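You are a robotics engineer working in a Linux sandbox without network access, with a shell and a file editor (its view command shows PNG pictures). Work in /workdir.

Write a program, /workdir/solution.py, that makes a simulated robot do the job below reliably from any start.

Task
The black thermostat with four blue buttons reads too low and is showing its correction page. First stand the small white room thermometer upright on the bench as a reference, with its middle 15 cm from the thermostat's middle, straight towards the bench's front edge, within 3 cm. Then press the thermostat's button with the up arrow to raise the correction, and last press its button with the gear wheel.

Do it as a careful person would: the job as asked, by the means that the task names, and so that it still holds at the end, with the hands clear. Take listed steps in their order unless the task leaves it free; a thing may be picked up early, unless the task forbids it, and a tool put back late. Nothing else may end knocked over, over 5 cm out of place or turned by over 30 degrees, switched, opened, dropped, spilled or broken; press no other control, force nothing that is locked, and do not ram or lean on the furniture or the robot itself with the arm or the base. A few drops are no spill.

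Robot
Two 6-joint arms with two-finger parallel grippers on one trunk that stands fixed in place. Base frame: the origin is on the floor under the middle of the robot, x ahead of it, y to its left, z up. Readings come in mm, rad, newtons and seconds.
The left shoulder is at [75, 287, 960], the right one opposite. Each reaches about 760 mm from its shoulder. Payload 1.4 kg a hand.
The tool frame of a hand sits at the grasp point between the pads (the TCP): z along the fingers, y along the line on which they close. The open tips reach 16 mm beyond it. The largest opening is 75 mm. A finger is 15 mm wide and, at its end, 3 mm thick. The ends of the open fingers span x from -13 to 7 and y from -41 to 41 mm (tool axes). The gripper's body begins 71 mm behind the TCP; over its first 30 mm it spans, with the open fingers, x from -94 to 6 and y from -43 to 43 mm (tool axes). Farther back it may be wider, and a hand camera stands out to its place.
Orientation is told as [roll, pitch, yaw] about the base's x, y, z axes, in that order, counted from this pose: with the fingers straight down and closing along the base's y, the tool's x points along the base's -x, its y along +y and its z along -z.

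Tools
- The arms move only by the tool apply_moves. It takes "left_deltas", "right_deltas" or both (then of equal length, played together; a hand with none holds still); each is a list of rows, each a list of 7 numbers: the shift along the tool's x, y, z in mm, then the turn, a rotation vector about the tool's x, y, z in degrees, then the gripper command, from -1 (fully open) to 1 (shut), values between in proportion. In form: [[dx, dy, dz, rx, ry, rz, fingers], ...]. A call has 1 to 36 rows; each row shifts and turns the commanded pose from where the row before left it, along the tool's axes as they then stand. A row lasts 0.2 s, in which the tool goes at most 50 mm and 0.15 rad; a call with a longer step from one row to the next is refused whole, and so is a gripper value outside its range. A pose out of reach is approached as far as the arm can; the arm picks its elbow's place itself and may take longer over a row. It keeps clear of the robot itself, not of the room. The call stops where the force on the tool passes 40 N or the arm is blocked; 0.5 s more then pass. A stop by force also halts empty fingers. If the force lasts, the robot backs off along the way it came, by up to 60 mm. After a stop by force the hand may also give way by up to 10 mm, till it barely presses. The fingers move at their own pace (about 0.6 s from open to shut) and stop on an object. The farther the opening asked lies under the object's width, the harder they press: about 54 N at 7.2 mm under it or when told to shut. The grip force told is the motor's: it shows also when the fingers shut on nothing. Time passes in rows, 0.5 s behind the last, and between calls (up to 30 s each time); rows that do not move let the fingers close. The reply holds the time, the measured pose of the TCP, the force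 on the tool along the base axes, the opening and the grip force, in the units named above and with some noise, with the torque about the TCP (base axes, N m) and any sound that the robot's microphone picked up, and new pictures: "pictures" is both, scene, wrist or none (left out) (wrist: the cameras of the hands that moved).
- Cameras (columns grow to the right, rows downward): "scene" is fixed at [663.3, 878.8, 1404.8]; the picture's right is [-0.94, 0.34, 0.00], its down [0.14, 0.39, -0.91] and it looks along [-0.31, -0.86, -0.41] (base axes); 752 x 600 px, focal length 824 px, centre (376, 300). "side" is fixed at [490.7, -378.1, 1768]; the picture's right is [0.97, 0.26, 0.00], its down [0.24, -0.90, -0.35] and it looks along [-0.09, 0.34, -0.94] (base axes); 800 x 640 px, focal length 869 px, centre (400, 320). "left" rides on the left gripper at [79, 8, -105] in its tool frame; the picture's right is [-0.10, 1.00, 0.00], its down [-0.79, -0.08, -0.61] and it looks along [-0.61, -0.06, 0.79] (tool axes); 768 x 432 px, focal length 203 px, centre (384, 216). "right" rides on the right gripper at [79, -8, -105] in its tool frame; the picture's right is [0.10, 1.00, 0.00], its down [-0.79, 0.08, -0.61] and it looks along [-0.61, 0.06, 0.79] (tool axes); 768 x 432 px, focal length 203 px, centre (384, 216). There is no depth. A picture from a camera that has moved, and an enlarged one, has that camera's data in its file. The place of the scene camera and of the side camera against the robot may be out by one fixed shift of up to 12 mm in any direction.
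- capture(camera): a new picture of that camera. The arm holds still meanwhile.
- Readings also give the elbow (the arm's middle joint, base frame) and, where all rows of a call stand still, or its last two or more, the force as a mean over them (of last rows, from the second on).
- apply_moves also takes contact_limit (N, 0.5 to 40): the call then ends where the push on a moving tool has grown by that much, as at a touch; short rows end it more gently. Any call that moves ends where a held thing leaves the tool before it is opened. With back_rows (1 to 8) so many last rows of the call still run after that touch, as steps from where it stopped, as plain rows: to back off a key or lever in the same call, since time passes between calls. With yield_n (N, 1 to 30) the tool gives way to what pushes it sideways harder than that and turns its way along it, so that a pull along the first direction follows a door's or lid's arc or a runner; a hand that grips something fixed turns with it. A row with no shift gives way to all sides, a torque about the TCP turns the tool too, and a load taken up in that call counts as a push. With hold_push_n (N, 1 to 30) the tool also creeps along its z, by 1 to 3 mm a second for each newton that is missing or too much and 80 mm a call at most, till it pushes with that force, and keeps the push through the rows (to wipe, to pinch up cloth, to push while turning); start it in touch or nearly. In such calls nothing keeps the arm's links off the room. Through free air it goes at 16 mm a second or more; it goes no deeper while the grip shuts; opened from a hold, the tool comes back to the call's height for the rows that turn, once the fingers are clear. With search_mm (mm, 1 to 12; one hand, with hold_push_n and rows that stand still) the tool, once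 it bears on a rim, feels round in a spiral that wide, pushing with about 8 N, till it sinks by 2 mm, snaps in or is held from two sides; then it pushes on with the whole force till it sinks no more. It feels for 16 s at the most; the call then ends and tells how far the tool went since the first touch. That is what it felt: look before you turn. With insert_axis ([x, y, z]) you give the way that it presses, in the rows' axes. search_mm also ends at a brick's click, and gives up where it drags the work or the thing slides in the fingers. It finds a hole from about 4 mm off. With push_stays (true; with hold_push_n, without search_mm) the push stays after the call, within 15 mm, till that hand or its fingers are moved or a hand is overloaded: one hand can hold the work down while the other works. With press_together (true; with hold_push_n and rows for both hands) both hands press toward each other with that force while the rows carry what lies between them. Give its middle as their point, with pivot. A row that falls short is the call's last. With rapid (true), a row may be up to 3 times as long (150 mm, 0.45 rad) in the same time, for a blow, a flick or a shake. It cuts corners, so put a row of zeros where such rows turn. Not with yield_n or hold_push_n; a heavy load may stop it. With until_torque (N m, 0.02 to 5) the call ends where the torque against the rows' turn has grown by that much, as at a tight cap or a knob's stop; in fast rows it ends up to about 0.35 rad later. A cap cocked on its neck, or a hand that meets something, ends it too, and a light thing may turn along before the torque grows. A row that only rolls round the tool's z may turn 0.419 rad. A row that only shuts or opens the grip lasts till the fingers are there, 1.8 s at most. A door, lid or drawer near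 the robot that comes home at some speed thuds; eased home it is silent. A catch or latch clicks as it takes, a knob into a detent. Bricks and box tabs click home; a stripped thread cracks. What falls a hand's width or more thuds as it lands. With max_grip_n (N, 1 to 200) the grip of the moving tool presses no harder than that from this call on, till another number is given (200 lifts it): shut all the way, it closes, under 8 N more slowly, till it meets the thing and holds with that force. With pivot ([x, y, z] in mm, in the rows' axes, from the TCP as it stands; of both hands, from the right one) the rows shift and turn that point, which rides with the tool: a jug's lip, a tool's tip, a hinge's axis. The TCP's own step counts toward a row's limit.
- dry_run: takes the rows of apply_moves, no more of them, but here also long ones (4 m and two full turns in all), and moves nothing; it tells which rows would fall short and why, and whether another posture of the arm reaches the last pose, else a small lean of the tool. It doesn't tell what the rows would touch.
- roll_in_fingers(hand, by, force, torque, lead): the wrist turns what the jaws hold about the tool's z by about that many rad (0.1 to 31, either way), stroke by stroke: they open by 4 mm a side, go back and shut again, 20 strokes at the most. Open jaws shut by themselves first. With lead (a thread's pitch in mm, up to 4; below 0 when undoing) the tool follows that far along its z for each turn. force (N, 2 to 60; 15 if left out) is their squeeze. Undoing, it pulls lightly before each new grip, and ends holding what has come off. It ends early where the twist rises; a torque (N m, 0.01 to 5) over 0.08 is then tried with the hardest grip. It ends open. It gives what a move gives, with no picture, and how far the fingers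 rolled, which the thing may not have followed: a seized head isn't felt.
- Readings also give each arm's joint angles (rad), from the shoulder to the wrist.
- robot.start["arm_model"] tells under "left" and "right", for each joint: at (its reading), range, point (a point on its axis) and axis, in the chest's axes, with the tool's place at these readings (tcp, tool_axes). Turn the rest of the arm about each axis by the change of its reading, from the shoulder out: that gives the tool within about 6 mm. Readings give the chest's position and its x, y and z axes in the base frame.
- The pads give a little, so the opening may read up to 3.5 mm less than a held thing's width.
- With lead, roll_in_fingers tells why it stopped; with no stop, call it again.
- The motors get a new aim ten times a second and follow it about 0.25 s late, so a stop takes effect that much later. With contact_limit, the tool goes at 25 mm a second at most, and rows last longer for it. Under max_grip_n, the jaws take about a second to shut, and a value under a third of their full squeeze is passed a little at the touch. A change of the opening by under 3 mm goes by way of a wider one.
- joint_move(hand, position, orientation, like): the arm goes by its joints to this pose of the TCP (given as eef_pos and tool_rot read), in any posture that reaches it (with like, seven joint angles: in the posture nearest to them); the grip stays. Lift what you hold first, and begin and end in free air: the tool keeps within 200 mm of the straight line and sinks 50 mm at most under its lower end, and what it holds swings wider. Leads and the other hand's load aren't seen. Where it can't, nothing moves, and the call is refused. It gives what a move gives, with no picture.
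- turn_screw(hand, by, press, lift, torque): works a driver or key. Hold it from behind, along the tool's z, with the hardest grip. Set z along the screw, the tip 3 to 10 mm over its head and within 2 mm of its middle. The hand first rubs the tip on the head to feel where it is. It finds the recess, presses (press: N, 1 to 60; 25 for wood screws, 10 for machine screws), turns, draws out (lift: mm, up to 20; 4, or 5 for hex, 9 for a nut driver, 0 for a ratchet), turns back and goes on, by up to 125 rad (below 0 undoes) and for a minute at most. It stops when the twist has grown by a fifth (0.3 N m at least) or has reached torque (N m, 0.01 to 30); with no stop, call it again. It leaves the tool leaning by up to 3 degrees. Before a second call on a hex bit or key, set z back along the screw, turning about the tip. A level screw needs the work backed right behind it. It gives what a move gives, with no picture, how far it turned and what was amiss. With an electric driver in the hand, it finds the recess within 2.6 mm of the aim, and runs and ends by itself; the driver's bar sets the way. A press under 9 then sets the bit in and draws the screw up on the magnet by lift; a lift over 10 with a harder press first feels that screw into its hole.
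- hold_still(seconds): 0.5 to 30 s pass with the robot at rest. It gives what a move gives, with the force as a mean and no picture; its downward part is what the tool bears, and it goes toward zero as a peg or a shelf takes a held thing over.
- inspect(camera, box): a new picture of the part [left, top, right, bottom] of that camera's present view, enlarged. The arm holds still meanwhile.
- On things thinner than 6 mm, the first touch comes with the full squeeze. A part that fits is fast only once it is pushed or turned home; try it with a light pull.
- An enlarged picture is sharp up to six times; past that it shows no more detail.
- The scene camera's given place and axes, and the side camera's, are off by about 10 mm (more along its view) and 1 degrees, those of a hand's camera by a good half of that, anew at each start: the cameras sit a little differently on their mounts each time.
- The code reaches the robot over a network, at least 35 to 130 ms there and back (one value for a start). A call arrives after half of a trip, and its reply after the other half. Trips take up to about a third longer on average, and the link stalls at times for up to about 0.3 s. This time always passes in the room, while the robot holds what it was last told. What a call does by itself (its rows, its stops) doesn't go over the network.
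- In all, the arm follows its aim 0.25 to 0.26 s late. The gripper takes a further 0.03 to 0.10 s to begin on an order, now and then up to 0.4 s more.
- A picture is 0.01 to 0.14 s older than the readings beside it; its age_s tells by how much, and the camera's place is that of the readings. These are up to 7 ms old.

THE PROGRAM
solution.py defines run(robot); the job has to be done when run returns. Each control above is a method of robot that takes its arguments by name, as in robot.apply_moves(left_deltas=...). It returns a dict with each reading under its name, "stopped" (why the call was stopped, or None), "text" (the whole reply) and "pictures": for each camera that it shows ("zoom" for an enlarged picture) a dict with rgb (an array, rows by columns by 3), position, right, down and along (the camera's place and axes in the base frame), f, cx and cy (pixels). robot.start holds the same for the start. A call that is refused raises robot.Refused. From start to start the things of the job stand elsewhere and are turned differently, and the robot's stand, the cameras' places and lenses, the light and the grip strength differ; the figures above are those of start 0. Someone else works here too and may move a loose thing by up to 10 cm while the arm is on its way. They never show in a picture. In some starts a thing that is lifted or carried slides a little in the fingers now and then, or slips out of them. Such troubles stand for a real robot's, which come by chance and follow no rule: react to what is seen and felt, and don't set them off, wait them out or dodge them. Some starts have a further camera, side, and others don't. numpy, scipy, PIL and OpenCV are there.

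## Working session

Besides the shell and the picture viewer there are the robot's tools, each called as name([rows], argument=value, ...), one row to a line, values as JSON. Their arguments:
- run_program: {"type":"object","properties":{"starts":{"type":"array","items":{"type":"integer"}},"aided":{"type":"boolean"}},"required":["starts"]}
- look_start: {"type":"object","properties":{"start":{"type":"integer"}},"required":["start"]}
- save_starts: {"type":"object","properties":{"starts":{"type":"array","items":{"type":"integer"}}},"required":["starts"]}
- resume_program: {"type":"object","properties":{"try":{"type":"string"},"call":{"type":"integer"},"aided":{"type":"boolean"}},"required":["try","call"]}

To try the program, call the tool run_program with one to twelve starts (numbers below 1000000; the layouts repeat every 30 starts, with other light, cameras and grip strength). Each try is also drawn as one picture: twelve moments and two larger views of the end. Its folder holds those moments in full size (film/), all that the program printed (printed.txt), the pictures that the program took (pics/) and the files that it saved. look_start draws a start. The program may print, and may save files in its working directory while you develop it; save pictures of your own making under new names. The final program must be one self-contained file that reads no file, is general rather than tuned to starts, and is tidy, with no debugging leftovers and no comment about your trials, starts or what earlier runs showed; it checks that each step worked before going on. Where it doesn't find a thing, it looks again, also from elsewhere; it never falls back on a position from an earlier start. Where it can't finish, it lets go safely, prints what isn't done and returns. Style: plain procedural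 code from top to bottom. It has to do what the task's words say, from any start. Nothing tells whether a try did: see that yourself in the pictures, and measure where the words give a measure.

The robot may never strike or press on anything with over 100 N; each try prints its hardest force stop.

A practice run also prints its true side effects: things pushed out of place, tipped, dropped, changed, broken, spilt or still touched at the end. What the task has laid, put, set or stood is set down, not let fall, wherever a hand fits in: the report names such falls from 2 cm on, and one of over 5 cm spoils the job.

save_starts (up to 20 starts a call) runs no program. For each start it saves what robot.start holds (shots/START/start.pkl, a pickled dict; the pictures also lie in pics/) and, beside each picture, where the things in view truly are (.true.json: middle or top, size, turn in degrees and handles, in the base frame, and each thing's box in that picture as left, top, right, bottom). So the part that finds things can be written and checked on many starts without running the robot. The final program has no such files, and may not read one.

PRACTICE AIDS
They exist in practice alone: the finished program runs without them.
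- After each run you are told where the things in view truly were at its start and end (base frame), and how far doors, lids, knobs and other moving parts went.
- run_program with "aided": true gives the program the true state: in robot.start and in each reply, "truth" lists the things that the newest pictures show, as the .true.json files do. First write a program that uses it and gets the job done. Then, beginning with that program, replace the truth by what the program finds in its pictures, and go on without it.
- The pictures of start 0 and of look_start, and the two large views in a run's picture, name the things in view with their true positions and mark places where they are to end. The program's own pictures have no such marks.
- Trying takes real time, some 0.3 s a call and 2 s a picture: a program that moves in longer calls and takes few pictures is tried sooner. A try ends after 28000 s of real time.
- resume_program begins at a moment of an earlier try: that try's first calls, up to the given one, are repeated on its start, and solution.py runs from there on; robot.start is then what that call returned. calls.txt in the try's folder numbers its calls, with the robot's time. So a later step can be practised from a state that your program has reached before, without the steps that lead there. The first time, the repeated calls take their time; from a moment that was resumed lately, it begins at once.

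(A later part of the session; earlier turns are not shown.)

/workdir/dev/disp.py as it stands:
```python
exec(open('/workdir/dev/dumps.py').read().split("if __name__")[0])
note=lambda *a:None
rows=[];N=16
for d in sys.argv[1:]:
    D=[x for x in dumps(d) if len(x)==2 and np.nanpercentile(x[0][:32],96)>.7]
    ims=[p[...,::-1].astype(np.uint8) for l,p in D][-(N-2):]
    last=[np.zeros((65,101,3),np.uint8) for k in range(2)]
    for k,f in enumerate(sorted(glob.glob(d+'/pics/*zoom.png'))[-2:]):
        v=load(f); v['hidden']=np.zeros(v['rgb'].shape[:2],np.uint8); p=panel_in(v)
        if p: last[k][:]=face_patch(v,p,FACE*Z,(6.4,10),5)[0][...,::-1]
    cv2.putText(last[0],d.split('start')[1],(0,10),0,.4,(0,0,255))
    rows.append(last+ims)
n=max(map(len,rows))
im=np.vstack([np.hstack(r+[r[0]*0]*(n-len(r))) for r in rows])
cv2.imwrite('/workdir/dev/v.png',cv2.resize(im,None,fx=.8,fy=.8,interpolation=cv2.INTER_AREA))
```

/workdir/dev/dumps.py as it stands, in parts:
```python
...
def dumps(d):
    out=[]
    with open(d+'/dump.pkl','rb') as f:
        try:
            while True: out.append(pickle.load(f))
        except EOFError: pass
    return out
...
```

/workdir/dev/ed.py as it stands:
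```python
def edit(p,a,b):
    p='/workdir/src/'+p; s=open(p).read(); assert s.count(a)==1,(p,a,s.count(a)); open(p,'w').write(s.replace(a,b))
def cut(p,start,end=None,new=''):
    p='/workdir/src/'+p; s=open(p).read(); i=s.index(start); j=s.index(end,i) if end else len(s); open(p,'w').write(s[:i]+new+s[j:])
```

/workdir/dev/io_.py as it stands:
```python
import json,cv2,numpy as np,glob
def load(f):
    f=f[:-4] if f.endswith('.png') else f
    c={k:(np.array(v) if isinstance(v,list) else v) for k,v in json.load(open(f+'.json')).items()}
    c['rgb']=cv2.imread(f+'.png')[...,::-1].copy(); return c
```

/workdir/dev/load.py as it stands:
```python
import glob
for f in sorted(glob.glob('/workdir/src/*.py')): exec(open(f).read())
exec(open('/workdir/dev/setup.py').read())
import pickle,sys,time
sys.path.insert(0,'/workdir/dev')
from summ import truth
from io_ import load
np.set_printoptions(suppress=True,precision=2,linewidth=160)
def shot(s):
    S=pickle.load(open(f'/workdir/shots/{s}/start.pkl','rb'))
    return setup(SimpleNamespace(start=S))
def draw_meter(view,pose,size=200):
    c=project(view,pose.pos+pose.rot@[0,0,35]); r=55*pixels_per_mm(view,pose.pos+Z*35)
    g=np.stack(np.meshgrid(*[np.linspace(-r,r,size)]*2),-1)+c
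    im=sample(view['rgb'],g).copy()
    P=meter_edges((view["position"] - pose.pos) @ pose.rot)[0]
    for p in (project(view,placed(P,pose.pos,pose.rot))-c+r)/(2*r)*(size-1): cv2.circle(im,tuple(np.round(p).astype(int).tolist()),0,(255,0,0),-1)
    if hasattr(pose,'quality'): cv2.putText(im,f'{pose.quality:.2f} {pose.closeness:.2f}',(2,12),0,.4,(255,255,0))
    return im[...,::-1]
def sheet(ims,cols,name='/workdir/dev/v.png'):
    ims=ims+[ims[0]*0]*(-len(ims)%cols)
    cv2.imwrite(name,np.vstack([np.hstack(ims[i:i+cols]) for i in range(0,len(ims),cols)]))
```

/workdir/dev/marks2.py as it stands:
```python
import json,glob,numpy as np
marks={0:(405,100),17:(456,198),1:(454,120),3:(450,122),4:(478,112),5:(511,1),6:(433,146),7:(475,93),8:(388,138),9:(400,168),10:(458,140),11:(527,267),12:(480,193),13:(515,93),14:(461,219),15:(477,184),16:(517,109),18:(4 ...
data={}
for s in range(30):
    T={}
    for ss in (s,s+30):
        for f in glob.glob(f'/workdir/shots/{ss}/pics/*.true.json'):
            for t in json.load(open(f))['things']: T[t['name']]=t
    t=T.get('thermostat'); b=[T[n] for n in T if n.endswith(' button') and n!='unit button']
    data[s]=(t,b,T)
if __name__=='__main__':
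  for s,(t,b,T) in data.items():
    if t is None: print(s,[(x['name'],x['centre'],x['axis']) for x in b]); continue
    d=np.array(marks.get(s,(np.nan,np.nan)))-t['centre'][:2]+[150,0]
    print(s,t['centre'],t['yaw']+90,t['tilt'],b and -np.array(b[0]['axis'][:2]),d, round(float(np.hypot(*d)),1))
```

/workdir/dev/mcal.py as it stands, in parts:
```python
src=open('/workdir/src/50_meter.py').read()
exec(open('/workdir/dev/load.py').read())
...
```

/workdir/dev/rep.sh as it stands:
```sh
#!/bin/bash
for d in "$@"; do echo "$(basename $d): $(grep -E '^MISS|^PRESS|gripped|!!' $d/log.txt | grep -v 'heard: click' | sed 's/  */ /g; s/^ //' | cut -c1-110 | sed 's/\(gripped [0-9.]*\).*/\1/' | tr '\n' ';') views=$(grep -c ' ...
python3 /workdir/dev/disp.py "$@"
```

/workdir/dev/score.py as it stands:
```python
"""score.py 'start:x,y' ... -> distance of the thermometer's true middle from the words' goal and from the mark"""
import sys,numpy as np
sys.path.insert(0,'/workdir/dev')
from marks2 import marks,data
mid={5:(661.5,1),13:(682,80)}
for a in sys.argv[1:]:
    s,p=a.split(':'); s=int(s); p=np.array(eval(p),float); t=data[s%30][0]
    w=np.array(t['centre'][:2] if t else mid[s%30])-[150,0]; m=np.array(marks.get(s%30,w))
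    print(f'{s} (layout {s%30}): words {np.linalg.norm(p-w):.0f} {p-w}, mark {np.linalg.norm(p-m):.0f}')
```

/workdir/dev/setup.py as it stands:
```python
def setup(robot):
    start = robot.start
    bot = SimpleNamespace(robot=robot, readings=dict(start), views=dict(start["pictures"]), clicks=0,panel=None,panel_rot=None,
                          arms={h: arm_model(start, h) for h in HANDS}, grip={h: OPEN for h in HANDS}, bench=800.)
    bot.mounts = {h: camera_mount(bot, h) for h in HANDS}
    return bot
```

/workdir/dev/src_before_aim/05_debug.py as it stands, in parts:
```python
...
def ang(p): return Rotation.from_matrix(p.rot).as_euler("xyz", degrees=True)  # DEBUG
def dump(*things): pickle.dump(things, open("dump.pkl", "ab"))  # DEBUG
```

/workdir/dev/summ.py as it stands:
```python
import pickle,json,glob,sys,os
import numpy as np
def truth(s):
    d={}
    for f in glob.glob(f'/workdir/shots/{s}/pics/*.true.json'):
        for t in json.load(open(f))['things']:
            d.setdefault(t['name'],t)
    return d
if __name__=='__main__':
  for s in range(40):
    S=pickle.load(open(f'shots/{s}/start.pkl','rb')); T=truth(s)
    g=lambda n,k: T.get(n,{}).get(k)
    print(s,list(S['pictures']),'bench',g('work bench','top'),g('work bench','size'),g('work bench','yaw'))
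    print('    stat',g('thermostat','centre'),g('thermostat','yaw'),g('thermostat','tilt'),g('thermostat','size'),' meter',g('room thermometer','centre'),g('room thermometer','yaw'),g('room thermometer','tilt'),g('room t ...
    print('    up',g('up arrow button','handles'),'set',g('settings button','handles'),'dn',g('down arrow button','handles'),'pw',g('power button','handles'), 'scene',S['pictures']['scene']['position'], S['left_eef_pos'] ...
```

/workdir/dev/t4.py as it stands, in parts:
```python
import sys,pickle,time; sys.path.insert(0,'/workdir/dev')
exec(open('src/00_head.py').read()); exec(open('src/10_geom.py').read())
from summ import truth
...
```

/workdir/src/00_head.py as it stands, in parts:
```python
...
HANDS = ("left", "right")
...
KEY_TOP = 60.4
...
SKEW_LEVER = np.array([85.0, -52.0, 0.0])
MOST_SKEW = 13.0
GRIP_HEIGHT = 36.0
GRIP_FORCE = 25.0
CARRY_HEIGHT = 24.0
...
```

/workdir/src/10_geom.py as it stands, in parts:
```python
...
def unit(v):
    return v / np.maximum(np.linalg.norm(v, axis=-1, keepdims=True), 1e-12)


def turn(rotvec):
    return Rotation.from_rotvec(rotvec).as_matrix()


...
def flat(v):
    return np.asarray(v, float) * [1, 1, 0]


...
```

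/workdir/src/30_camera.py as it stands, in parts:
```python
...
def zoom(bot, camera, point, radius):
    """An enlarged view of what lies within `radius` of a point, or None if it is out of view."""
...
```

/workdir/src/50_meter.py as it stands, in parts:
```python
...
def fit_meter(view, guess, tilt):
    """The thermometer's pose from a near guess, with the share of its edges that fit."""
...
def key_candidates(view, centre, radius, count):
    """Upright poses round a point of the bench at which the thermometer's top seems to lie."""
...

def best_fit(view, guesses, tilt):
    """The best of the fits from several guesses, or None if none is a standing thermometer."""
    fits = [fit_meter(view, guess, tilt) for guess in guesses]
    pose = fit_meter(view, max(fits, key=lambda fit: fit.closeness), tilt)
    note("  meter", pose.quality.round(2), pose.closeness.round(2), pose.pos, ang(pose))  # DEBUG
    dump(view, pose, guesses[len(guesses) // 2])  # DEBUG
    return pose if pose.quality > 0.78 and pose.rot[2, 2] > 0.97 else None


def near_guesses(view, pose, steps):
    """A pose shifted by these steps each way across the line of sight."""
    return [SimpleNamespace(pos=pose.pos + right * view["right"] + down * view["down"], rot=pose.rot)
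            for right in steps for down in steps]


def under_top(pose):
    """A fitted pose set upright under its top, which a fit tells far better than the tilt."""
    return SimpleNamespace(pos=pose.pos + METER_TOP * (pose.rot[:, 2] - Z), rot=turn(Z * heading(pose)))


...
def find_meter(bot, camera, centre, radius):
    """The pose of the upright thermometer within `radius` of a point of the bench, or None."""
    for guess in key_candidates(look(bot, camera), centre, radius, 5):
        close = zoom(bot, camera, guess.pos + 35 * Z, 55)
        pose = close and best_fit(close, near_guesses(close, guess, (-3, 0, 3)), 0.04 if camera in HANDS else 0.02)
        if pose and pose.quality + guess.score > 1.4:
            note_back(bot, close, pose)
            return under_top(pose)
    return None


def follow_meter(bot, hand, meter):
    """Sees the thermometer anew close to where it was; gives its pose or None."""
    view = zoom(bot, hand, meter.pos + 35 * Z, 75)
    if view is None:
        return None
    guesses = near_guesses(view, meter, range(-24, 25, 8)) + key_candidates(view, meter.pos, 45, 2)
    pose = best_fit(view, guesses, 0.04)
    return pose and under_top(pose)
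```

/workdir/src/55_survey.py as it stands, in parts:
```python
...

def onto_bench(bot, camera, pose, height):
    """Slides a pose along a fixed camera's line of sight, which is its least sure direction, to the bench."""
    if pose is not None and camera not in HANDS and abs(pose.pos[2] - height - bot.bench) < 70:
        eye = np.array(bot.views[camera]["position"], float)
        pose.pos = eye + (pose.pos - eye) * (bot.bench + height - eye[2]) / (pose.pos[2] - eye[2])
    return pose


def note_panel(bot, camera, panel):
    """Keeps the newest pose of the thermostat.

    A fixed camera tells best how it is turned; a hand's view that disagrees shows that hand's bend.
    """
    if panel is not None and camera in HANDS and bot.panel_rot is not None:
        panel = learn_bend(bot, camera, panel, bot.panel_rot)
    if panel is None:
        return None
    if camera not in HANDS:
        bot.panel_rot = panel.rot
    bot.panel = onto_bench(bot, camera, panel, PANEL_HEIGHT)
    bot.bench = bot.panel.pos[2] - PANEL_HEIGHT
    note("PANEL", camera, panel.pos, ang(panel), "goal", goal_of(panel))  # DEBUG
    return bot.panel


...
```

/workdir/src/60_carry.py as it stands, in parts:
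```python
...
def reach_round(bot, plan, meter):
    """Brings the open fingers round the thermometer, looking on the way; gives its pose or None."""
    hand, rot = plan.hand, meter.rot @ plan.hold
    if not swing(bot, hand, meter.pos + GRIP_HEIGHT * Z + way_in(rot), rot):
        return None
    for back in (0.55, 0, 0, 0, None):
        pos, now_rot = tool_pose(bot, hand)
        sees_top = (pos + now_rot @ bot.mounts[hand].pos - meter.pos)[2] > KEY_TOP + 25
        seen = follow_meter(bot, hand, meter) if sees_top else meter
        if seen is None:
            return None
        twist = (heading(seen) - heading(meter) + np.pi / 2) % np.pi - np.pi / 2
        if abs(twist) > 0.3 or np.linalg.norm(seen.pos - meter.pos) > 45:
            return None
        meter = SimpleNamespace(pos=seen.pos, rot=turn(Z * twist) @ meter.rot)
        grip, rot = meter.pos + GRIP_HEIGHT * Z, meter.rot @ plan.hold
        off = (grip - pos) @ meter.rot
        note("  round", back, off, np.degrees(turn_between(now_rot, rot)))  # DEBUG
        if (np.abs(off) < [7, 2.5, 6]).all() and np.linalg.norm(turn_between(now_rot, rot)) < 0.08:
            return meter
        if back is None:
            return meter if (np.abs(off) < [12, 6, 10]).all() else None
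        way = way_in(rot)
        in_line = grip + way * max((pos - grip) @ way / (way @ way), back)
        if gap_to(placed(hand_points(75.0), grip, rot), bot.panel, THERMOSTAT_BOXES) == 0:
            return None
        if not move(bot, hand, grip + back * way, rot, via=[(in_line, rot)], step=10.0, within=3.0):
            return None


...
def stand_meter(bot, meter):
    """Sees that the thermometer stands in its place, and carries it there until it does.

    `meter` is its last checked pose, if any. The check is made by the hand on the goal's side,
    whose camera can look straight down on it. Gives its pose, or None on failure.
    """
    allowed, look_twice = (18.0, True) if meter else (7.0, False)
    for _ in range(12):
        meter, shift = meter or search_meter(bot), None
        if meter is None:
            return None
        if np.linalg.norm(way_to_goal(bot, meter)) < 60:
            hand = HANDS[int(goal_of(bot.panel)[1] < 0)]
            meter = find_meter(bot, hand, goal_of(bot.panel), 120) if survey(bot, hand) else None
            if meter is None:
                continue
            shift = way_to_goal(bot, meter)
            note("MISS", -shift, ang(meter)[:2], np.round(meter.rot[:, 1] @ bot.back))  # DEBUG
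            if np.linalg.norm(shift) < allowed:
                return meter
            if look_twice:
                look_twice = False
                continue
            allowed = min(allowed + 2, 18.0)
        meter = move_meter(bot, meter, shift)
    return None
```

View /workdir/runs/046_start60/film.png

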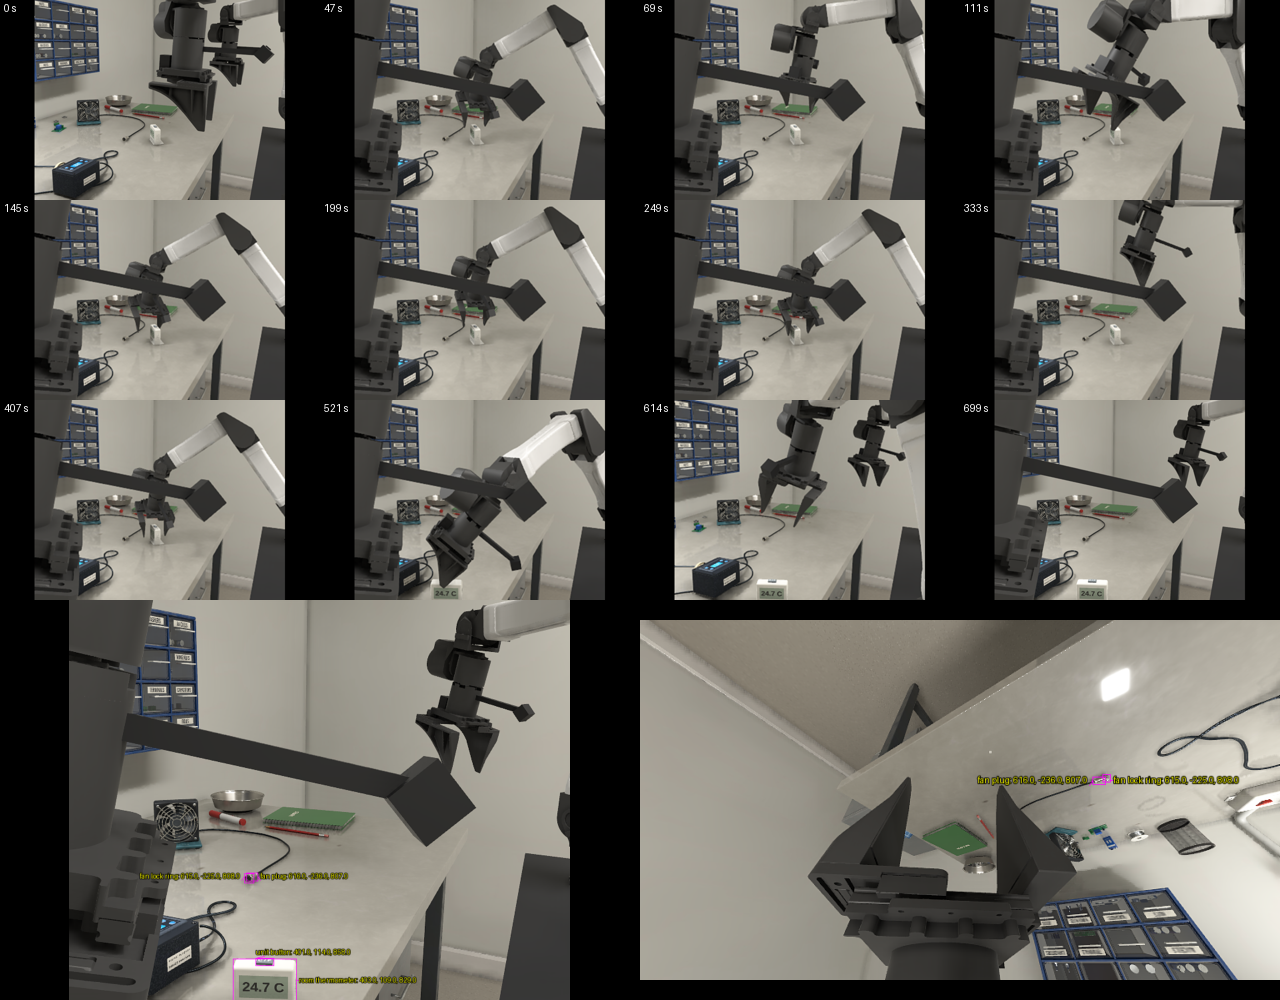

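```bash
cd /workdir; cat dev/dumps.py; python3 - <<'E'
exec(open('dev/load.py').read())
f=open('runs/046_start60/dump.pkl','rb'); D=[]
while True:
    try: d=pickle.load(f)
    except EOFError: break
    if isinstance(d[0],dict): D.append(d)
print(len(D))
sel=[d for d in D if np.linalg.norm(d[0]['position']-d[1].pos)<200 and d[1].quality>0.7][:12]
ims=[]
for v,p,g in sel:
    ims.append(draw_meter(v,p,300))
    print(p.quality.round(2),p.closeness.round(2),p.pos,(v['position']-p.pos)@p.rot)
sheet(ims,4)
E
```

```text
exec(open('/workdir/dev/load.py').read())
def dumps(d):
    out=[]
    with open(d+'/dump.pkl','rb') as f:
        try:
            while True: out.append(pickle.load(f))
        except EOFError: pass
    return out
if __name__=='__main__':
    ims=[]
    for d in sys.argv[3:]: ims+=[draw_meter(v,p,int(sys.argv[2])) for v,p,g in [x for x in dumps(d) if len(x)==3]]
    sheet(ims,int(sys.argv[1]))
145
0.9 0.64 [ 488.5  -265.35  813.29] [117.3  -17.76  65.17]
0.88 0.67 [ 506.21 -256.09  830.04] [121.99  15.99  65.66]
0.83 0.62 [ 512.71 -259.59  804.14] [117.01   8.68 122.27]
0.9 0.65 [ 490.49 -264.71  813.33] [115.17 -22.45  64.97]
0.74 0.65 [ 513.15 -263.56  802.81] [120.8   30.74 105.5 ]
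0.99 0.91 [ 513.45 -263.56  802.71] [128.22   4.96 150.81]
0.82 0.64 [ 536.4  -251.16  821.13] [133.36  13.04  67.67]
0.92 0.82 [ 512.6  -262.68  801.83] [106.54  -5.26 109.92]
0.91 0.64 [ 491.9  -264.    812.99] [116.25 -25.35  67.4 ]
1.0 0.93 [ 513.51 -264.56  802.62] [129.87   4.59 150.58]
0.92 0.67 [ 489.16 -264.66  814.14] [115.83 -19.01  64.78]
0.86 0.64 [ 518.25 -265.1   831.31] [132.33  26.73  70.01]
```

View /workdir/dev/v.png

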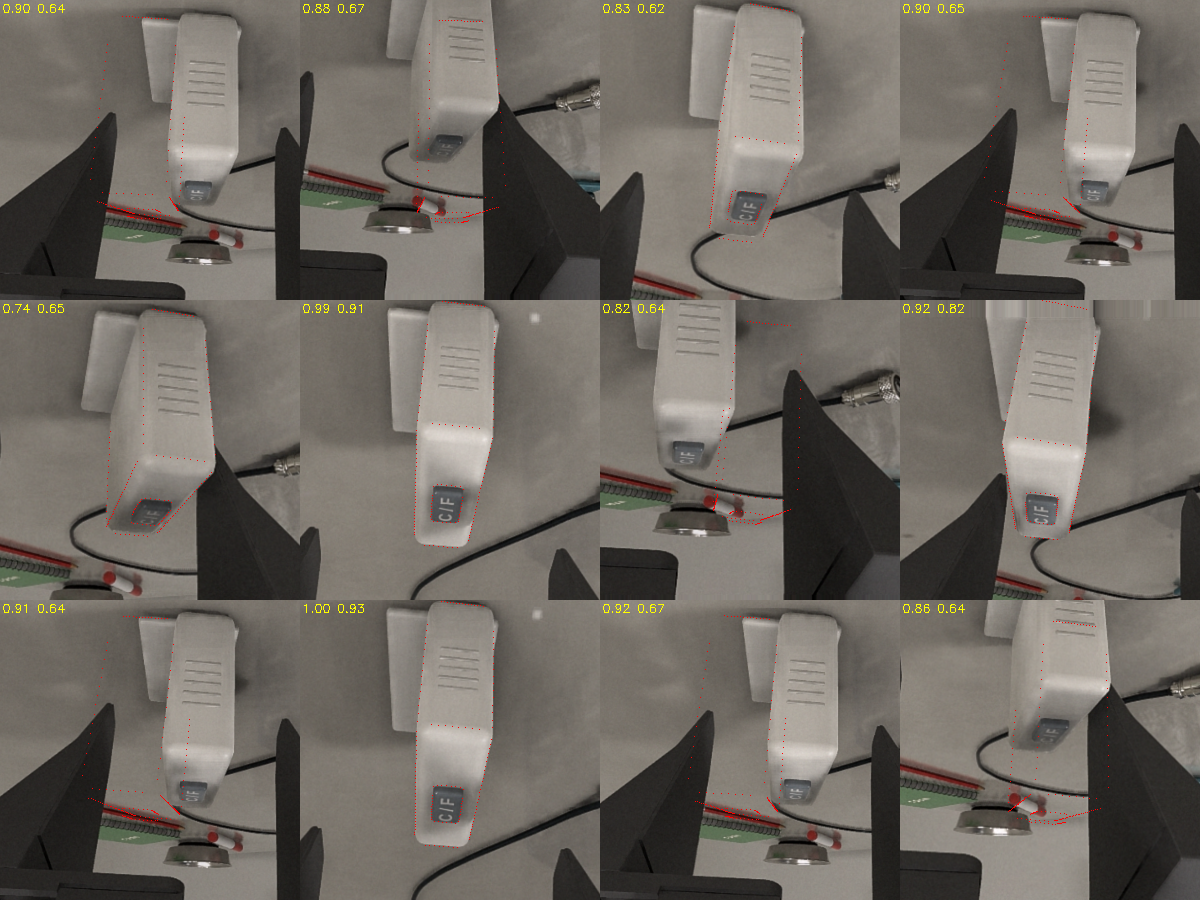

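```bash
cd /workdir; cat > dev/t_close.py <<'E'
exec(open('/workdir/dev/dumps.py').read().split("if __name__")[0])
note=lambda *a:None; dump=lambda *a:None
D=[d for d in dumps(sys.argv[1]) if isinstance(d[0],dict)]
sel=[d for d in D if np.linalg.norm(d[0]['position']-d[1].pos)<175 and d[1].quality>0.7][:int(sys.argv[2])]
ref=SimpleNamespace(pos=np.array([513,-263.5,802.5]),rot=turn(Z*np.radians(130)))
for v,p,g in sel:
    fits=[fit_meter(v,q,0.04) for q in near_guesses(v,ref,range(-24,25,8))]
    fits.sort(key=lambda f:-f.closeness)
    print('---')
    for f in fits[:6]: print(f.quality.round(2),f.closeness.round(2),(f.pos-ref.pos).round(),((v['position']-f.pos)@f.rot).round())
    f=fit_meter(v,ref,0.04); print('  own',f.quality.round(2),f.closeness.round(2),(f.pos-ref.pos).round(),((v['position']-f.pos)@f.rot).round())
E
python3 dev/t_close.py runs/046_start60 7
```

```text
---
0.85 0.62 [-21.   0.  11.] [116. -19.  66.]
0.75 0.62 [21.  9. 19.] [130.  29.  68.]
0.76 0.61 [23. 11. 19.] [132.  21.  68.]
0.86 0.61 [-19.  -6.  10.] [119. -22.  72.]
0.87 0.6 [-15. -12.   9.] [129. -24.  69.]
0.85 0.6 [-23.  -3.  10.] [116. -19.  70.]
  own 0.79 0.6 [0. 2. 1.] [114.  -2.  99.]
---
0.87 0.71 [ 4.  1. 26.] [133.  16.  69.]
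0.76 0.57 [-2.  1.  3.] [117.  25. 107.]
0.77 0.56 [-0.  0. -5.] [129.  28. 101.]
0.66 0.53 [ -3. -16.  22.] [142.  10.  69.]
0.66 0.48 [ -0. -14.  20.] [136.  30.  78.]
0.63 0.46 [ 6. -1. 16.] [134.  19.  81.]
  own 0.76 0.57 [-2.  1.  3.] [117.  25. 107.]
---
0.8 0.61 [-0.  4.  1.] [117.   9. 122.]
0.8 0.61 [-0.  4.  1.] [118.   9. 122.]
0.78 0.59 [-12.  17.  -0.] [100.   9. 123.]
0.56 0.47 [ -4.   8. -11.] [117.   9. 129.]
0.59 0.46 [-5.  5. -9.] [124.  21. 120.]
0.57 0.43 [ 4.  6. -1.] [122.  20. 121.]
  own 0.8 0.61 [-0.  4.  1.] [117.   9. 122.]
---
0.85 0.65 [-12.  -7.  10.] [126. -25.  65.]
0.88 0.62 [-13. -13.   8.] [128. -26.  69.]
0.86 0.62 [-21.  -3.  10.] [114. -23.  70.]
0.77 0.61 [ 1.  1. -1.] [116.   0.  97.]
0.76 0.61 [1. 2. 1.] [113.  -2.  98.]
0.81 0.61 [24.  6. 19.] [132.  27.  69.]
  own 0.76 0.61 [1. 2. 1.] [113.  -2.  98.]
---
0.75 0.64 [ 0. -0.  0.] [122.  31. 105.]
0.8 0.62 [ 2. -0. -6.] [131.  35. 100.]
0.77 0.57 [-12. -23.  24.] [139.  11.  68.]
0.66 0.55 [ -2. -17.  22.] [142.  11.  71.]
0.64 0.5 [ -0.   9. -10.] [126.  27. 104.]
0.62 0.48 [ -2. -15.  21.] [134.  34.  77.]
  own 0.75 0.64 [ 0. -0.  0.] [122.  31. 105.]
---
0.81 0.64 [23.  7. 19.] [133.  28.  69.]
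0.88 0.63 [-15. -11.   8.] [128. -24.  68.]
0.88 0.62 [-13.  -9.   9.] [126. -31.  68.]
0.86 0.62 [-22.  -3.  10.] [118. -20.  68.]
0.85 0.62 [-1.  1. -4.] [125.   3.  89.]
0.78 0.6 [25.  9. 18.] [136.  19.  69.]
  own 0.74 0.6 [1. 2. 1.] [116.  -1.  97.]
---
0.92 0.82 [-1.  1. -1.] [107.  -5. 110.]
0.92 0.82 [-1.  1. -1.] [107.  -5. 110.]
0.64 0.51 [-8. 11. -3.] [ 88.  -6. 116.]
0.58 0.46 [-5. -2. 13.] [111.  11.  90.]
0.58 0.45 [ 9. -9. 20.] [124.  -6.  85.]
0.53 0.44 [ -1.   3. -12.] [103.  -7. 122.]
  own 0.92 0.82 [-1.  1. -1.] [107.  -5. 110.]
```

```bash
cd /workdir; python3 - <<'E'
import sys; sys.path.insert(0,'dev')
from ed import *
cut('50_meter.py','def best_fit(','def near_guesses(','''def best_fit(view, guesses, tilt, least):
    """The best of the fits from several guesses, or None if none shows a standing thermometer well.

    A top that is seen edge on would fit any line, so the camera has to be well above it.
    """
    def stands_in_view(fit):
        return fit.rot[2, 2] > 0.97 and (view["position"] - fit.pos) @ fit.rot[:, 2] > KEY_TOP + 20

    fits = [fit for fit in (fit_meter(view, guess, tilt) for guess in guesses) if stands_in_view(fit)]
    if not fits:
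        return None
    pose = fit_meter(view, max(fits, key=lambda fit: fit.closeness), tilt)
    note("  meter", pose.quality.round(2), pose.closeness.round(2), pose.pos, ang(pose))  # DEBUG
    dump(view, pose, guesses[len(guesses) // 2])  # DEBUG
    return pose if pose.quality > least and stands_in_view(pose) else None


''')
edit('50_meter.py','''        pose = close and best_fit(close, near_guesses(close, guess, (-3, 0, 3)), 0.04 if camera in HANDS else 0.02)
''','''        tilt = 0.04 if camera in HANDS else 0.02
        pose = close and best_fit(close, near_guesses(close, guess, (-3, 0, 3)), tilt, 0.78)
''')
cut('50_meter.py','def follow_meter(',None,'''def follow_meter(bot, hand, meter, spread):
    """Sees the thermometer anew within about `spread` of where it was; gives its pose or None."""
    view = zoom(bot, hand, meter.pos + 35 * Z, 75)
    if view is None:
        return None
    guesses = near_guesses(view, meter, range(-spread, spread + 1, 8)) + key_candidates(view, meter.pos, 2 * spread, 2)
    pose = best_fit(view, guesses, 0.04, 0.63 + spread / 160)
    if pose is None or np.linalg.norm(under_top(pose).pos - meter.pos) > 2 * spread:
        return None
    return under_top(pose)
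''')
edit('60_carry.py','''    for back in (0.55, 0, 0, 0, None):''','''    for spread, back in ((24, 0.55), (16, 0), (8, 0), (8, 0), (8, None)):''')
edit('60_carry.py','''> KEY_TOP + 25
        seen = follow_meter(bot, hand, meter) if''','''> KEY_TOP + 30
        seen = follow_meter(bot, hand, meter, spread) if''')
edit('60_carry.py','''        if abs(twist) > 0.3 or np.linalg.norm(seen.pos - meter.pos) > 45:''','''        if abs(twist) > 0.3:''')
edit('60_carry.py','''    allowed, look_twice = (18.0, True) if meter else (7.0, False)''','''    allowed, look_twice = (MOST_MISS, True) if meter else (7.0, False)''')
edit('60_carry.py','''min(allowed + 2, 18.0)''','''min(allowed + 2, MOST_MISS)''')
edit('00_head.py','MOST_SKEW = 13.0\n','MOST_SKEW = 13.0\nMOST_MISS = 14.0\n')
cut('55_survey.py','def onto_bench(','def note_panel(','''def onto_bench(bot, camera, pose, height):
    """Puts a pose from a fixed camera on the bench: along the line of sight as far as that is steep."""
    if pose is not None and camera not in HANDS and abs(pose.pos[2] - height - bot.bench) < 70:
        sight = unit(pose.pos - bot.views[camera]["position"])
        rise_by = bot.bench + height - pose.pos[2]
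        pose.pos = pose.pos + rise_by * (Z + flat(sight) * sight[2])
    return pose


''')
E
cat > dev/noside.py <<'E'
def fixed_cameras(bot):
    return ["scene"]
E
grep -h "round 0 " runs/04[56]_*/log.txt | awk '{print}' | python3 -c "
import sys,re,numpy as np
a=np.array([[float(x) for x in re.findall(r'\[(.*?)\]',l)[0].split()] for l in sys.stdin]); a=a[a[:,2]>-20]; print(np.sort(np.linalg.norm(a,axis=1)).round())"
bash dev/build.sh dev/noside.py
```

```text
[ 1.  1.  1.  1.  1.  1.  1.  2.  2.  2.  3.  3.  3.  3.  3.  3.  4.  4.
  4.  4.  4.  4.  6. 19. 20. 20. 20. 21. 21. 21. 21. 24. 26. 28. 29. 29.
 30. 30. 33.]
```

run_program(starts=[60,68,70,72,74,79])

```text
start 60: the program ran to its end; ended at 177 s after 131 calls; force stops 0; side effects: none; picture: runs/047_start60/film.png
truly, at the start (base frame, mm): room thermometer middle [506.0, -264.0, 829.0], turned 129.0 degrees; work bench top [700.0, 50.0, 800.0], turned -90.0 degrees; up arrow button middle [569.0, 125.0, 859.0], slid to -0.0 (shut 0.0, open 1.0); settings button middle [567.0, 73.0, 857.0], slid to -0.0 (shut 0.0, open 1.0); down arrow button middle [553.0, 125.0, 860.0], slid to -0.0 (shut 0.0, open 1.0); power button middle [552.0, 74.0, 857.0], slid to -0.0 (shut 0.0, open 1.0); unit button middle [511.0, -260.0, 858.0], slid to -0.0 (shut 0.0, open 2.0); heater lock ring middle [551.0, 50.0, 834.0], turned to 0.0 degrees (shut 0.0, open 360.0); heater plug middle [551.0, 39.0, 833.0], turned 126.0 degrees; thermostat middle [558.0, 102.0, 832.0], turned -92.0 degrees; sensor housing middle [600.0, 101.0, 831.0], slid to 0.0 (shut 0.0, open 0.0); sensor cap middle [614.0, 101.0, 830.0], turned -92.0 degrees; heater lead middle [600.0, 147.0, 806.0]
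truly, at the end (base frame, mm): room thermometer middle [409.0, 110.0, 829.0], turned -149.0 degrees; work bench top [700.0, 50.0, 800.0], turned -90.0 degrees; up arrow button middle [569.0, 125.0, 859.0], slid to -0.0 (shut 0.0, open 1.0); settings button middle [567.0, 73.0, 857.0], slid to -0.0 (shut 0.0, open 1.0); unit button middle [406.0, 115.0, 858.0], slid to -0.0 (shut 0.0, open 2.0); fan plug middle [616.0, -236.0, 807.0], turned 11.0 degrees
truly, parts that move: up arrow button slides from 0 (shut) to 1 (open) mm: -0 at the start, -0 to -0 on the way, -0 at the end; settings button slides from 0 (shut) to 1 (open) mm: -0 at the start, -0 to -0 on the way, -0 at the end; down arrow button slides from 0 (shut) to 1 (open) mm: -0 at the start, -0 to -0 on the way, -0 at the end; power button slides from 0 (shut) to 1 (open) mm: -0 at the start, -0 to -0 on the way, -0 at the end; unit button slides from 0 (shut) to 2 (open) mm: -0 at the start, -0 to -0 on the way, -0 at the end; heater lock ring turns from 0 (shut) to 360 (open) degrees: 0 at the start, 0 to 0 on the way, 0 at the end; sensor housing slides from 0 (shut) to 0 (open) mm: 0 at the start, 0 to 0 on the way, 0 at the end; fan lock ring turns from 0 (shut) to 360 (open) degrees: 360 at the start, 360 to 360 on the way, 360 at the end
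Done: standing the thermometer 15 cm before the thermostat
Done: pressing the up button
Done: pressing the gear button

start 68: the program ran to its end; ended at 174 s after 141 calls; force stops 0; side effects: none; picture: runs/047_start68/film.png
truly, at the start (base frame, mm): room thermometer middle [445.0, -178.0, 829.0], turned -39.0 degrees; work bench top [700.0, 100.0, 800.0], turned -90.0 degrees; settings button middle [552.0, 114.0, 857.0], slid to -0.0 (shut 0.0, open 1.0); down arrow button middle [540.0, 166.0, 860.0], slid to -0.0 (shut 0.0, open 1.0); thermostat middle [544.0, 142.0, 832.0], turned -93.0 degrees; heater lock ring middle [536.0, 91.0, 834.0], turned to 0.0 degrees (shut 0.0, open 360.0); heater plug middle [535.0, 80.0, 833.0], turned 125.0 degrees; sensor housing middle [586.0, 141.0, 831.0], slid to 0.0 (shut 0.0, open 0.0); unit button middle [441.0, -183.0, 858.0], slid to -0.0 (shut 0.0, open 2.0); sensor cap middle [600.0, 140.0, 830.0], turned -93.0 degrees; heater lead middle [600.0, 197.0, 805.0]; supply lead middle [669.0, 75.0, 807.0]
truly, at the end (base frame, mm): room thermometer middle [386.0, 156.0, 829.0], turned 22.0 degrees; work bench top [700.0, 100.0, 800.0], turned -90.0 degrees; up arrow button middle [555.0, 165.0, 859.0], slid to -0.0 (shut 0.0, open 1.0); settings button middle [553.0, 114.0, 857.0], slid to -0.0 (shut 0.0, open 1.0); unit button middle [388.0, 151.0, 858.0], slid to -0.0 (shut 0.0, open 2.0); down arrow button middle [540.0, 166.0, 860.0], slid to -0.0 (shut 0.0, open 1.0); pencil middle [680.0, -512.0, 804.0], turned -4.0 degrees; thermostat middle [545.0, 142.0, 832.0], turned -92.0 degrees
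truly, parts that move: settings button slides from 0 (shut) to 1 (open) mm: -0 at the start, -0 to -0 on the way, -0 at the end; down arrow button slides from 0 (shut) to 1 (open) mm: -0 at the start, -0 to -0 on the way, -0 at the end; heater lock ring turns from 0 (shut) to 360 (open) degrees: 0 at the start, 0 to 0 on the way, 0 at the end; sensor housing slides from 0 (shut) to 0 (open) mm: 0 at the start, 0 to 0 on the way, 0 at the end; unit button slides from 0 (shut) to 2 (open) mm: -0 at the start, -0 to -0 on the way, -0 at the end; up arrow button slides from 0 (shut) to 1 (open) mm: -0 at the start, -0 to -0 on the way, -0 at the end; power button slides from 0 (shut) to 1 (open) mm: -0 at the start, -0 to -0 on the way, -0 at the end; output socket slides from 0 (shut) to 0 (open) mm: 0 at the start, 0 to 0 on the way, 0 at the end
Done: standing the thermometer 15 cm before the thermostat
Done: pressing the up button
Done: pressing the gear button

start 70: the program ran to its end; ended at 225 s after 213 calls; force stops 0; side effects: none; picture: runs/047_start70/film.png
truly, at the start (base frame, mm): room thermometer middle [507.0, -185.0, 829.0], turned -113.0 degrees; work bench top [650.0, 100.0, 800.0], turned -90.0 degrees; heater lead middle [579.0, 183.0, 807.0]; thermostat middle [608.0, 140.0, 828.0], turned -90.0 degrees; heater lock ring middle [602.0, 88.0, 832.0], turned to 0.0 degrees (shut 0.0, open 360.0); unit button middle [501.0, -183.0, 858.0], slid to -0.0 (shut 0.0, open 2.0); heater plug middle [602.0, 77.0, 832.0], turned 100.0 degrees; sensor housing middle [650.0, 141.0, 829.0], slid to 0.0 (shut 0.0, open 0.0); pencil middle [630.0, -512.0, 804.0], turned -4.0 degrees; sensor cap middle [663.0, 141.0, 829.0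], turned -90.0 degrees; fan plug middle [566.0, -186.0, 807.0], turned 11.0 degrees; supply lead middle [659.0, 64.0, 807.0]; fan lock ring middle [565.0, -175.0, 808.0], turned to 360.0 degrees (shut 0.0, open 360.0)
truly, at the end (base frame, mm): room thermometer middle [461.0, 143.0, 829.0], turned -113.0 degrees; work bench top [650.0, 100.0, 800.0], turned -90.0 degrees; up arrow button middle [616.0, 165.0, 855.0], slid to -0.0 (shut 0.0, open 1.0); settings button middle [616.0, 113.0, 855.0], slid to -0.0 (shut 0.0, open 1.0); unit button middle [456.0, 145.0, 858.0], slid to -0.0 (shut 0.0, open 2.0); pencil middle [630.0, -512.0, 804.0], turned -4.0 degrees; fan plug middle [566.0, -186.0, 807.0], turned 11.0 degrees; warming plate middle [665.0, 460.0, 808.0], turned -90.0 degrees; fan lock ring middle [565.0, -175.0, 808.0], turned to 360.0 degrees (shut 0.0, open 360.0)
truly, parts that move: heater lock ring turns from 0 (shut) to 360 (open) degrees: 0 at the start, 0 to 0 on the way, 0 at the end; unit button slides from 0 (shut) to 2 (open) mm: -0 at the start, -0 to -0 on the way, -0 at the end; sensor housing slides from 0 (shut) to 0 (open) mm: 0 at the start, 0 to 0 on the way, 0 at the end; fan lock ring turns from 0 (shut) to 360 (open) degrees: 360 at the start, 360 to 360 on the way, 360 at the end; up arrow button slides from 0 (shut) to 1 (open) mm: -0 at the start, -0 to -0 on the way, -0 at the end; settings button slides from 0 (shut) to 1 (open) mm: -0 at the start, -0 to -0 on the way, -0 at the end; down arrow button slides from 0 (shut) to 1 (open) mm: -0 at the start, -0 to -0 on the way, -0 at the end; power button slides from 0 (shut) to 1 (open) mm: -0 at the start, -0 to -0 on the way, -0 at the end
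Done: standing the thermometer 15 cm before the thermostat
Done: pressing the up button
Done: pressing the gear button

start 72: the program ran to its end; ended at 163 s after 132 calls; force stops 0; side effects: none; picture: runs/047_start72/film.png
truly, at the start (base frame, mm): room thermometer middle [561.0, 6.0, 829.0], turned -8.0 degrees; work bench top [700.0, 150.0, 800.0], turned -90.0 degrees; up arrow button middle [654.0, 208.0, 857.0], slid to -0.0 (shut 0.0, open 1.0); settings button middle [649.0, 157.0, 856.0], slid to -0.0 (shut 0.0, open 1.0); unit button middle [560.0, 0.0, 858.0], slid to -0.0 (shut 0.0, open 2.0); down arrow button middle [639.0, 210.0, 858.0], slid to -0.0 (shut 0.0, open 1.0); power button middle [635.0, 158.0, 857.0], slid to -0.0 (shut 0.0, open 1.0); heater lead middle [628.0, 232.0, 806.0]; thermostat middle [643.0, 185.0, 830.0], turned -95.0 degrees; heater lock ring middle [632.0, 134.0, 834.0], turned to 0.0 degrees (shut 0.0, open 360.0); heater plug middle [631.0, 123.0, 833.0], turned 144.0 degrees; fan lock ring middle [615.0, -125.0, 808.0], turned to 360.0 degrees (shut 0.0, open 360.0); fan plug middle [616.0, -136.0, 807.0], turned 11.0 degrees; sensor housing middle [684.0, 182.0, 830.0], slid to 0.0 (shut 0.0, open 0.0); sensor cap middle [698.0, 181.0, 829.0], turned -95.0 degrees
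truly, at the end (base frame, mm): room thermometer middle [480.0, 193.0, 829.0], turned -6.0 degrees; work bench top [700.0, 150.0, 800.0], turned -90.0 degrees; up arrow button middle [654.0, 208.0, 857.0], slid to -0.0 (shut 0.0, open 1.0); settings button middle [650.0, 157.0, 856.0], slid to -0.0 (shut 0.0, open 1.0); unit button middle [479.0, 187.0, 858.0], slid to -0.0 (shut 0.0, open 2.0); pencil middle [680.0, -462.0, 804.0], turned -4.0 degrees
truly, parts that move: up arrow button slides from 0 (shut) to 1 (open) mm: -0 at the start, -0 to -0 on the way, -0 at the end; settings button slides from 0 (shut) to 1 (open) mm: -0 at the start, -0 to -0 on the way, -0 at the end; unit button slides from 0 (shut) to 2 (open) mm: -0 at the start, -0 to -0 on the way, -0 at the end; down arrow button slides from 0 (shut) to 1 (open) mm: -0 at the start, -0 to -0 on the way, -0 at the end; power button slides from 0 (shut) to 1 (open) mm: -0 at the start, -0 to -0 on the way, -0 at the end; heater lock ring turns from 0 (shut) to 360 (open) degrees: 0 at the start, 0 to 0 on the way, 0 at the end; fan lock ring turns from 0 (shut) to 360 (open) degrees: 360 at the start, 360 to 360 on the way, 360 at the end; sensor housing slides from 0 (shut) to 0 (open) mm: 0 at the start, 0 to 0 on the way, 0 at the end
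Done: standing the thermometer 15 cm before the thermostat
Done: pressing the up button
Done: pressing the gear button

start 74: the program ran to its end; ended at 188 s after 220 calls; force stops 0; side effects: none; picture: runs/047_start74/film.png
truly, at the start (base frame, mm): room thermometer middle [555.0, 100.0, 829.0], turned 2.0 degrees; work bench top [700.0, 150.0, 800.0], turned -90.0 degrees; up arrow button middle [628.0, 256.0, 859.0], slid to -0.0 (shut 0.0, open 1.0); settings button middle [630.0, 205.0, 857.0], slid to -0.0 (shut 0.0, open 1.0); unit button middle [555.0, 94.0, 858.0], slid to -0.0 (shut 0.0, open 2.0); down arrow button middle [612.0, 255.0, 859.0], slid to -0.0 (shut 0.0, open 1.0); power button middle [615.0, 204.0, 858.0], slid to -0.0 (shut 0.0, open 1.0); thermostat middle [619.0, 232.0, 831.0], turned -88.0 degrees; heater lock ring middle [615.0, 180.0, 834.0], turned to 0.0 degrees (shut 0.0, open 360.0); heater plug middle [616.0, 169.0, 834.0], turned 148.0 degrees; heater lead middle [632.0, 239.0, 807.0]; fan lock ring middle [615.0, -125.0, 808.0], turned to 360.0 degrees (shut 0.0, open 360.0); fan plug middle [616.0, -136.0, 807.0], turned 11.0 degrees; sensor housing middle [661.0, 234.0, 830.0], slid to 0.0 (shut 0.0, open 0.0); sensor cap middle [674.0, 235.0, 829.0], turned -88.0 degrees
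truly, at the end (base frame, mm): room thermometer middle [466.0, 232.0, 829.0], turned 2.0 degrees; work bench top [700.0, 150.0, 800.0], turned -90.0 degrees; up arrow button middle [628.0, 256.0, 859.0], slid to -0.0 (shut 0.0, open 1.0); settings button middle [630.0, 205.0, 857.0], slid to -0.0 (shut 0.0, open 1.0); unit button middle [466.0, 226.0, 858.0], slid to -0.0 (shut 0.0, open 2.0); down arrow button middle [613.0, 255.0, 859.0], slid to -0.0 (shut 0.0, open 1.0); thermostat middle [619.0, 232.0, 831.0], turned -88.0 degrees; power button middle [615.0, 204.0, 858.0], slid to -0.0 (shut 0.0, open 1.0); pencil middle [680.0, -462.0, 804.0], turned -4.0 degrees
truly, parts that move: up arrow button slides from 0 (shut) to 1 (open) mm: -0 at the start, -0 to 0.1 on the way, -0 at the end; settings button slides from 0 (shut) to 1 (open) mm: -0 at the start, -0 to -0 on the way, -0 at the end; unit button slides from 0 (shut) to 2 (open) mm: -0 at the start, -0 to -0 on the way, -0 at the end; down arrow button slides from 0 (shut) to 1 (open) mm: -0 at the start, -0 to -0 on the way, -0 at the end; power button slides from 0 (shut) to 1 (open) mm: -0 at the start, -0 to -0 on the way, -0 at the end; heater lock ring turns from 0 (shut) to 360 (open) degrees: 0 at the start, 0 to 0 on the way, 0 at the end; fan lock ring turns from 0 (shut) to 360 (open) degrees: 360 at the start, 360 to 360 on the way, 360 at the end; sensor housing slides from 0 (shut) to 0 (open) mm: 0 at the start, 0 to 0 on the way, 0 at the end
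Done: standing the thermometer 15 cm before the thermostat
Done: pressing the up button
Done: pressing the gear button

start 79: the program ran to its end; ended at 171 s after 145 calls; force stops 0; side effects: none; picture: runs/047_start79/film.png
truly, at the start (base frame, mm): room thermometer middle [547.0, -27.0, 829.0], turned 51.0 degrees; work bench top [700.0, 100.0, 800.0], turned -90.0 degrees; up arrow button middle [647.0, 70.0, 855.0], slid to -0.0 (shut 0.0, open 1.0); settings button middle [647.0, 18.0, 855.0], slid to -0.0 (shut 0.0, open 1.0); unit button middle [552.0, -31.0, 858.0], slid to -0.0 (shut 0.0, open 2.0); heater lead middle [558.0, -100.0, 817.0]; down arrow button middle [632.0, 70.0, 855.0], slid to -0.0 (shut 0.0, open 1.0); power button middle [632.0, 18.0, 855.0], slid to -0.0 (shut 0.0, open 1.0); heater plug middle [633.0, -18.0, 832.0], turned 93.0 degrees; heater lock ring middle [633.0, -7.0, 832.0], turned to 0.0 degrees (shut 0.0, open 360.0); thermostat middle [639.0, 45.0, 828.0], turned -90.0 degrees
truly, at the end (base frame, mm): room thermometer middle [488.0, 42.0, 829.0], turned 51.0 degrees; work bench top [700.0, 100.0, 800.0], turned -90.0 degrees; up arrow button middle [647.0, 70.0, 855.0], slid to -0.0 (shut 0.0, open 1.0); settings button middle [647.0, 18.0, 855.0], slid to -0.0 (shut 0.0, open 1.0); pencil middle [680.0, -512.0, 804.0], turned -4.0 degrees
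truly, parts that move: up arrow button slides from 0 (shut) to 1 (open) mm: -0 at the start, -0 to -0 on the way, -0 at the end; settings button slides from 0 (shut) to 1 (open) mm: -0 at the start, -0 to -0 on the way, -0 at the end; unit button slides from 0 (shut) to 2 (open) mm: -0 at the start, -0 to -0 on the way, -0 at the end; down arrow button slides from 0 (shut) to 1 (open) mm: -0 at the start, -0 to -0 on the way, -0 at the end; power button slides from 0 (shut) to 1 (open) mm: -0 at the start, -0 to -0 on the way, -0 at the end; heater lock ring turns from 0 (shut) to 360 (open) degrees: 0 at the start, 0 to 0 on the way, 0 at the end; output socket slides from 0 (shut) to 0 (open) mm: 0 at the start, 0 to 0 on the way, 0 at the end; sensor housing slides from 0 (shut) to 0 (open) mm: 0 at the start, 0 to 0 on the way, 0 at the end
Done: standing the thermometer 15 cm before the thermostat
Done: pressing the up button
Done: pressing the gear button
```

```bash
cd /workdir; bash dev/rep.sh runs/047_*; python3 dev/score.py 0:409,110 8:386,156 10:461,143 12:480,193 14:466,232 19:488,42; for d in runs/047_*; do echo $d; grep -E '^PANEL' $d/log.txt | head -3; done
```

```text
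047_start60: gripped 21.6;MISS [ 6.29 -0.71 -0. ] [0. 0.] -1.0;PRESS up 1 True;MISS [ 6.57 -0.54 -0. ] [0. 0.] -1.0;PRESS gear 1 True;MISS [ 6.16 -0.61 -0. ] [0. 0.] -1.0; views=5 off=16 seen=1.0
047_start68: gripped 21.7;MISS [ 0.2 3.49 -0. ] [0. 0.] 1.0;PRESS up 1 True;MISS [ 0.06 3.9 -0. ] [0. 0.] 1.0;PRESS gear 1 True;MISS [-0.35 5.01 -0. ] [0. 0.] 1.0; views=5 off=18 seen=1.0
047_start70: gripped 21.6;MISS [3.39 1.29 0. ] [0. 0.] -1.0;PRESS up 1 True;MISS [2.95 1.75 0. ] [0. 0.] -1.0;PRESS gear 1 True;MISS [2.87 1.61 0. ] [0. 0.] -1.0; views=10 off=32 seen=1.0
047_start72: gripped 21.6;MISS [-4.48 0.81 -0. ] [0. 0.] -1.0;PRESS up 1 True;MISS [-4.42 1.03 -0. ] [0. 0.] -1.0;PRESS gear 1 True;MISS [-4.75 0.95 -0. ] [0. 0.] -1.0; views=5 off=18 seen=1.0
047_start74: gripped 21.7;MISS [ 1.21 -3.3 -0. ] [0. 0.] 1.0;PRESS up 0 True;MISS [ 1.74 -3.04 -0. ] [0. 0.] 1.0;PRESS gear 1 True;MISS [ 1.38 -3.09 -0. ] [0. 0.] 1.0; views=16 off=19 seen=1.0
047_start79: gripped 21.7;MISS [-0.97 -2.71 -0. ] [0. 0.] 1.0;PRESS up 1 True;MISS [-0.83 -3.16 -0. ] [0. 0.] 1.0;PRESS gear 1 True;MISS [-0.9 -2.84 -0. ] [0. 0.] 1.0; views=5 off=18 seen=1.0
0 (layout 0): words 9 [1. 9.], mark 11
8 (layout 8): words 16 [-8. 14.], mark 18
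10 (layout 10): words 4 [3. 3.], mark 4
12 (layout 12): words 15 [-13.   8.], mark 0
14 (layout 14): words 3 [-3.  0.], mark 14
19 (layout 19): words 3 [-1. -3.], mark 3
runs/047_start60
PANEL scene [555.75 112.59 856.9 ] [ 3.6   1.73 -2.17] goal [398.02 126.33 799.9 ]
PANEL right [569.1  106.59 870.01] [ 3.6   1.73 -2.17] goal [411.36 120.33 813.01]
PANEL scene [552.55 116.35 870.01] [ 3.59  1.73 -2.18] goal [394.8  130.08 813.01]
runs/047_start68
PANEL scene [556.95 126.53 856.9 ] [ 2.61  1.68 -2.7 ] goal [398.17 138.31 799.9 ]
PANEL scene [556.96 126.62 856.9 ] [ 2.6   1.72 -2.7 ] goal [398.04 138.38 799.9 ]
PANEL right [550.94 142.82 864.57] [ 2.6   1.72 -2.7 ] goal [392.02 154.58 807.57]
runs/047_start70
PANEL scene [620.4  126.42 857.  ] [0.27 0.55 0.38] goal [469.23 127.91 800.  ]
PANEL scene [620.38 126.45 857.  ] [0.27 0.55 0.38] goal [469.21 127.95 800.  ]
PANEL right [597.66 151.89 863.19] [0.27 0.55 0.38] goal [446.49 153.38 806.19]
runs/047_start72
PANEL scene [663.49 205.33 857.1 ] [ 1.8   1.22 -6.17] goal [503.43 215.95 800.1 ]
PANEL scene [663.47 205.41 857.1 ] [ 1.83  1.24 -6.18] goal [503.42 216.07 800.1 ]
PANEL left [644.96 177.72 861.39] [ 1.83  1.24 -6.18] goal [484.91 188.37 804.39]
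runs/047_start74
PANEL scene [639.28 236.93 856.9 ] [1.36 3.39 3.97] goal [484.3 237.8 799.9]
PANEL scene [639.29 236.9  856.9 ] [1.36 3.39 3.97] goal [484.33 237.77 799.9 ]
PANEL left [623.81 231.75 855.58] [1.36 3.39 3.97] goal [468.85 232.62 798.58]
runs/047_start79
PANEL scene [661.81  48.41 856.9 ] [-0.31 -0.18  0.02] goal [512.4   48.43 799.9 ]
PANEL scene [661.94  48.58 856.9 ] [-0.29 -0.19  0.06] goal [512.62  48.62 799.9 ]
PANEL right [642.21  47.61 857.33] [-0.29 -0.19  0.06] goal [492.89  47.66 800.33]
```

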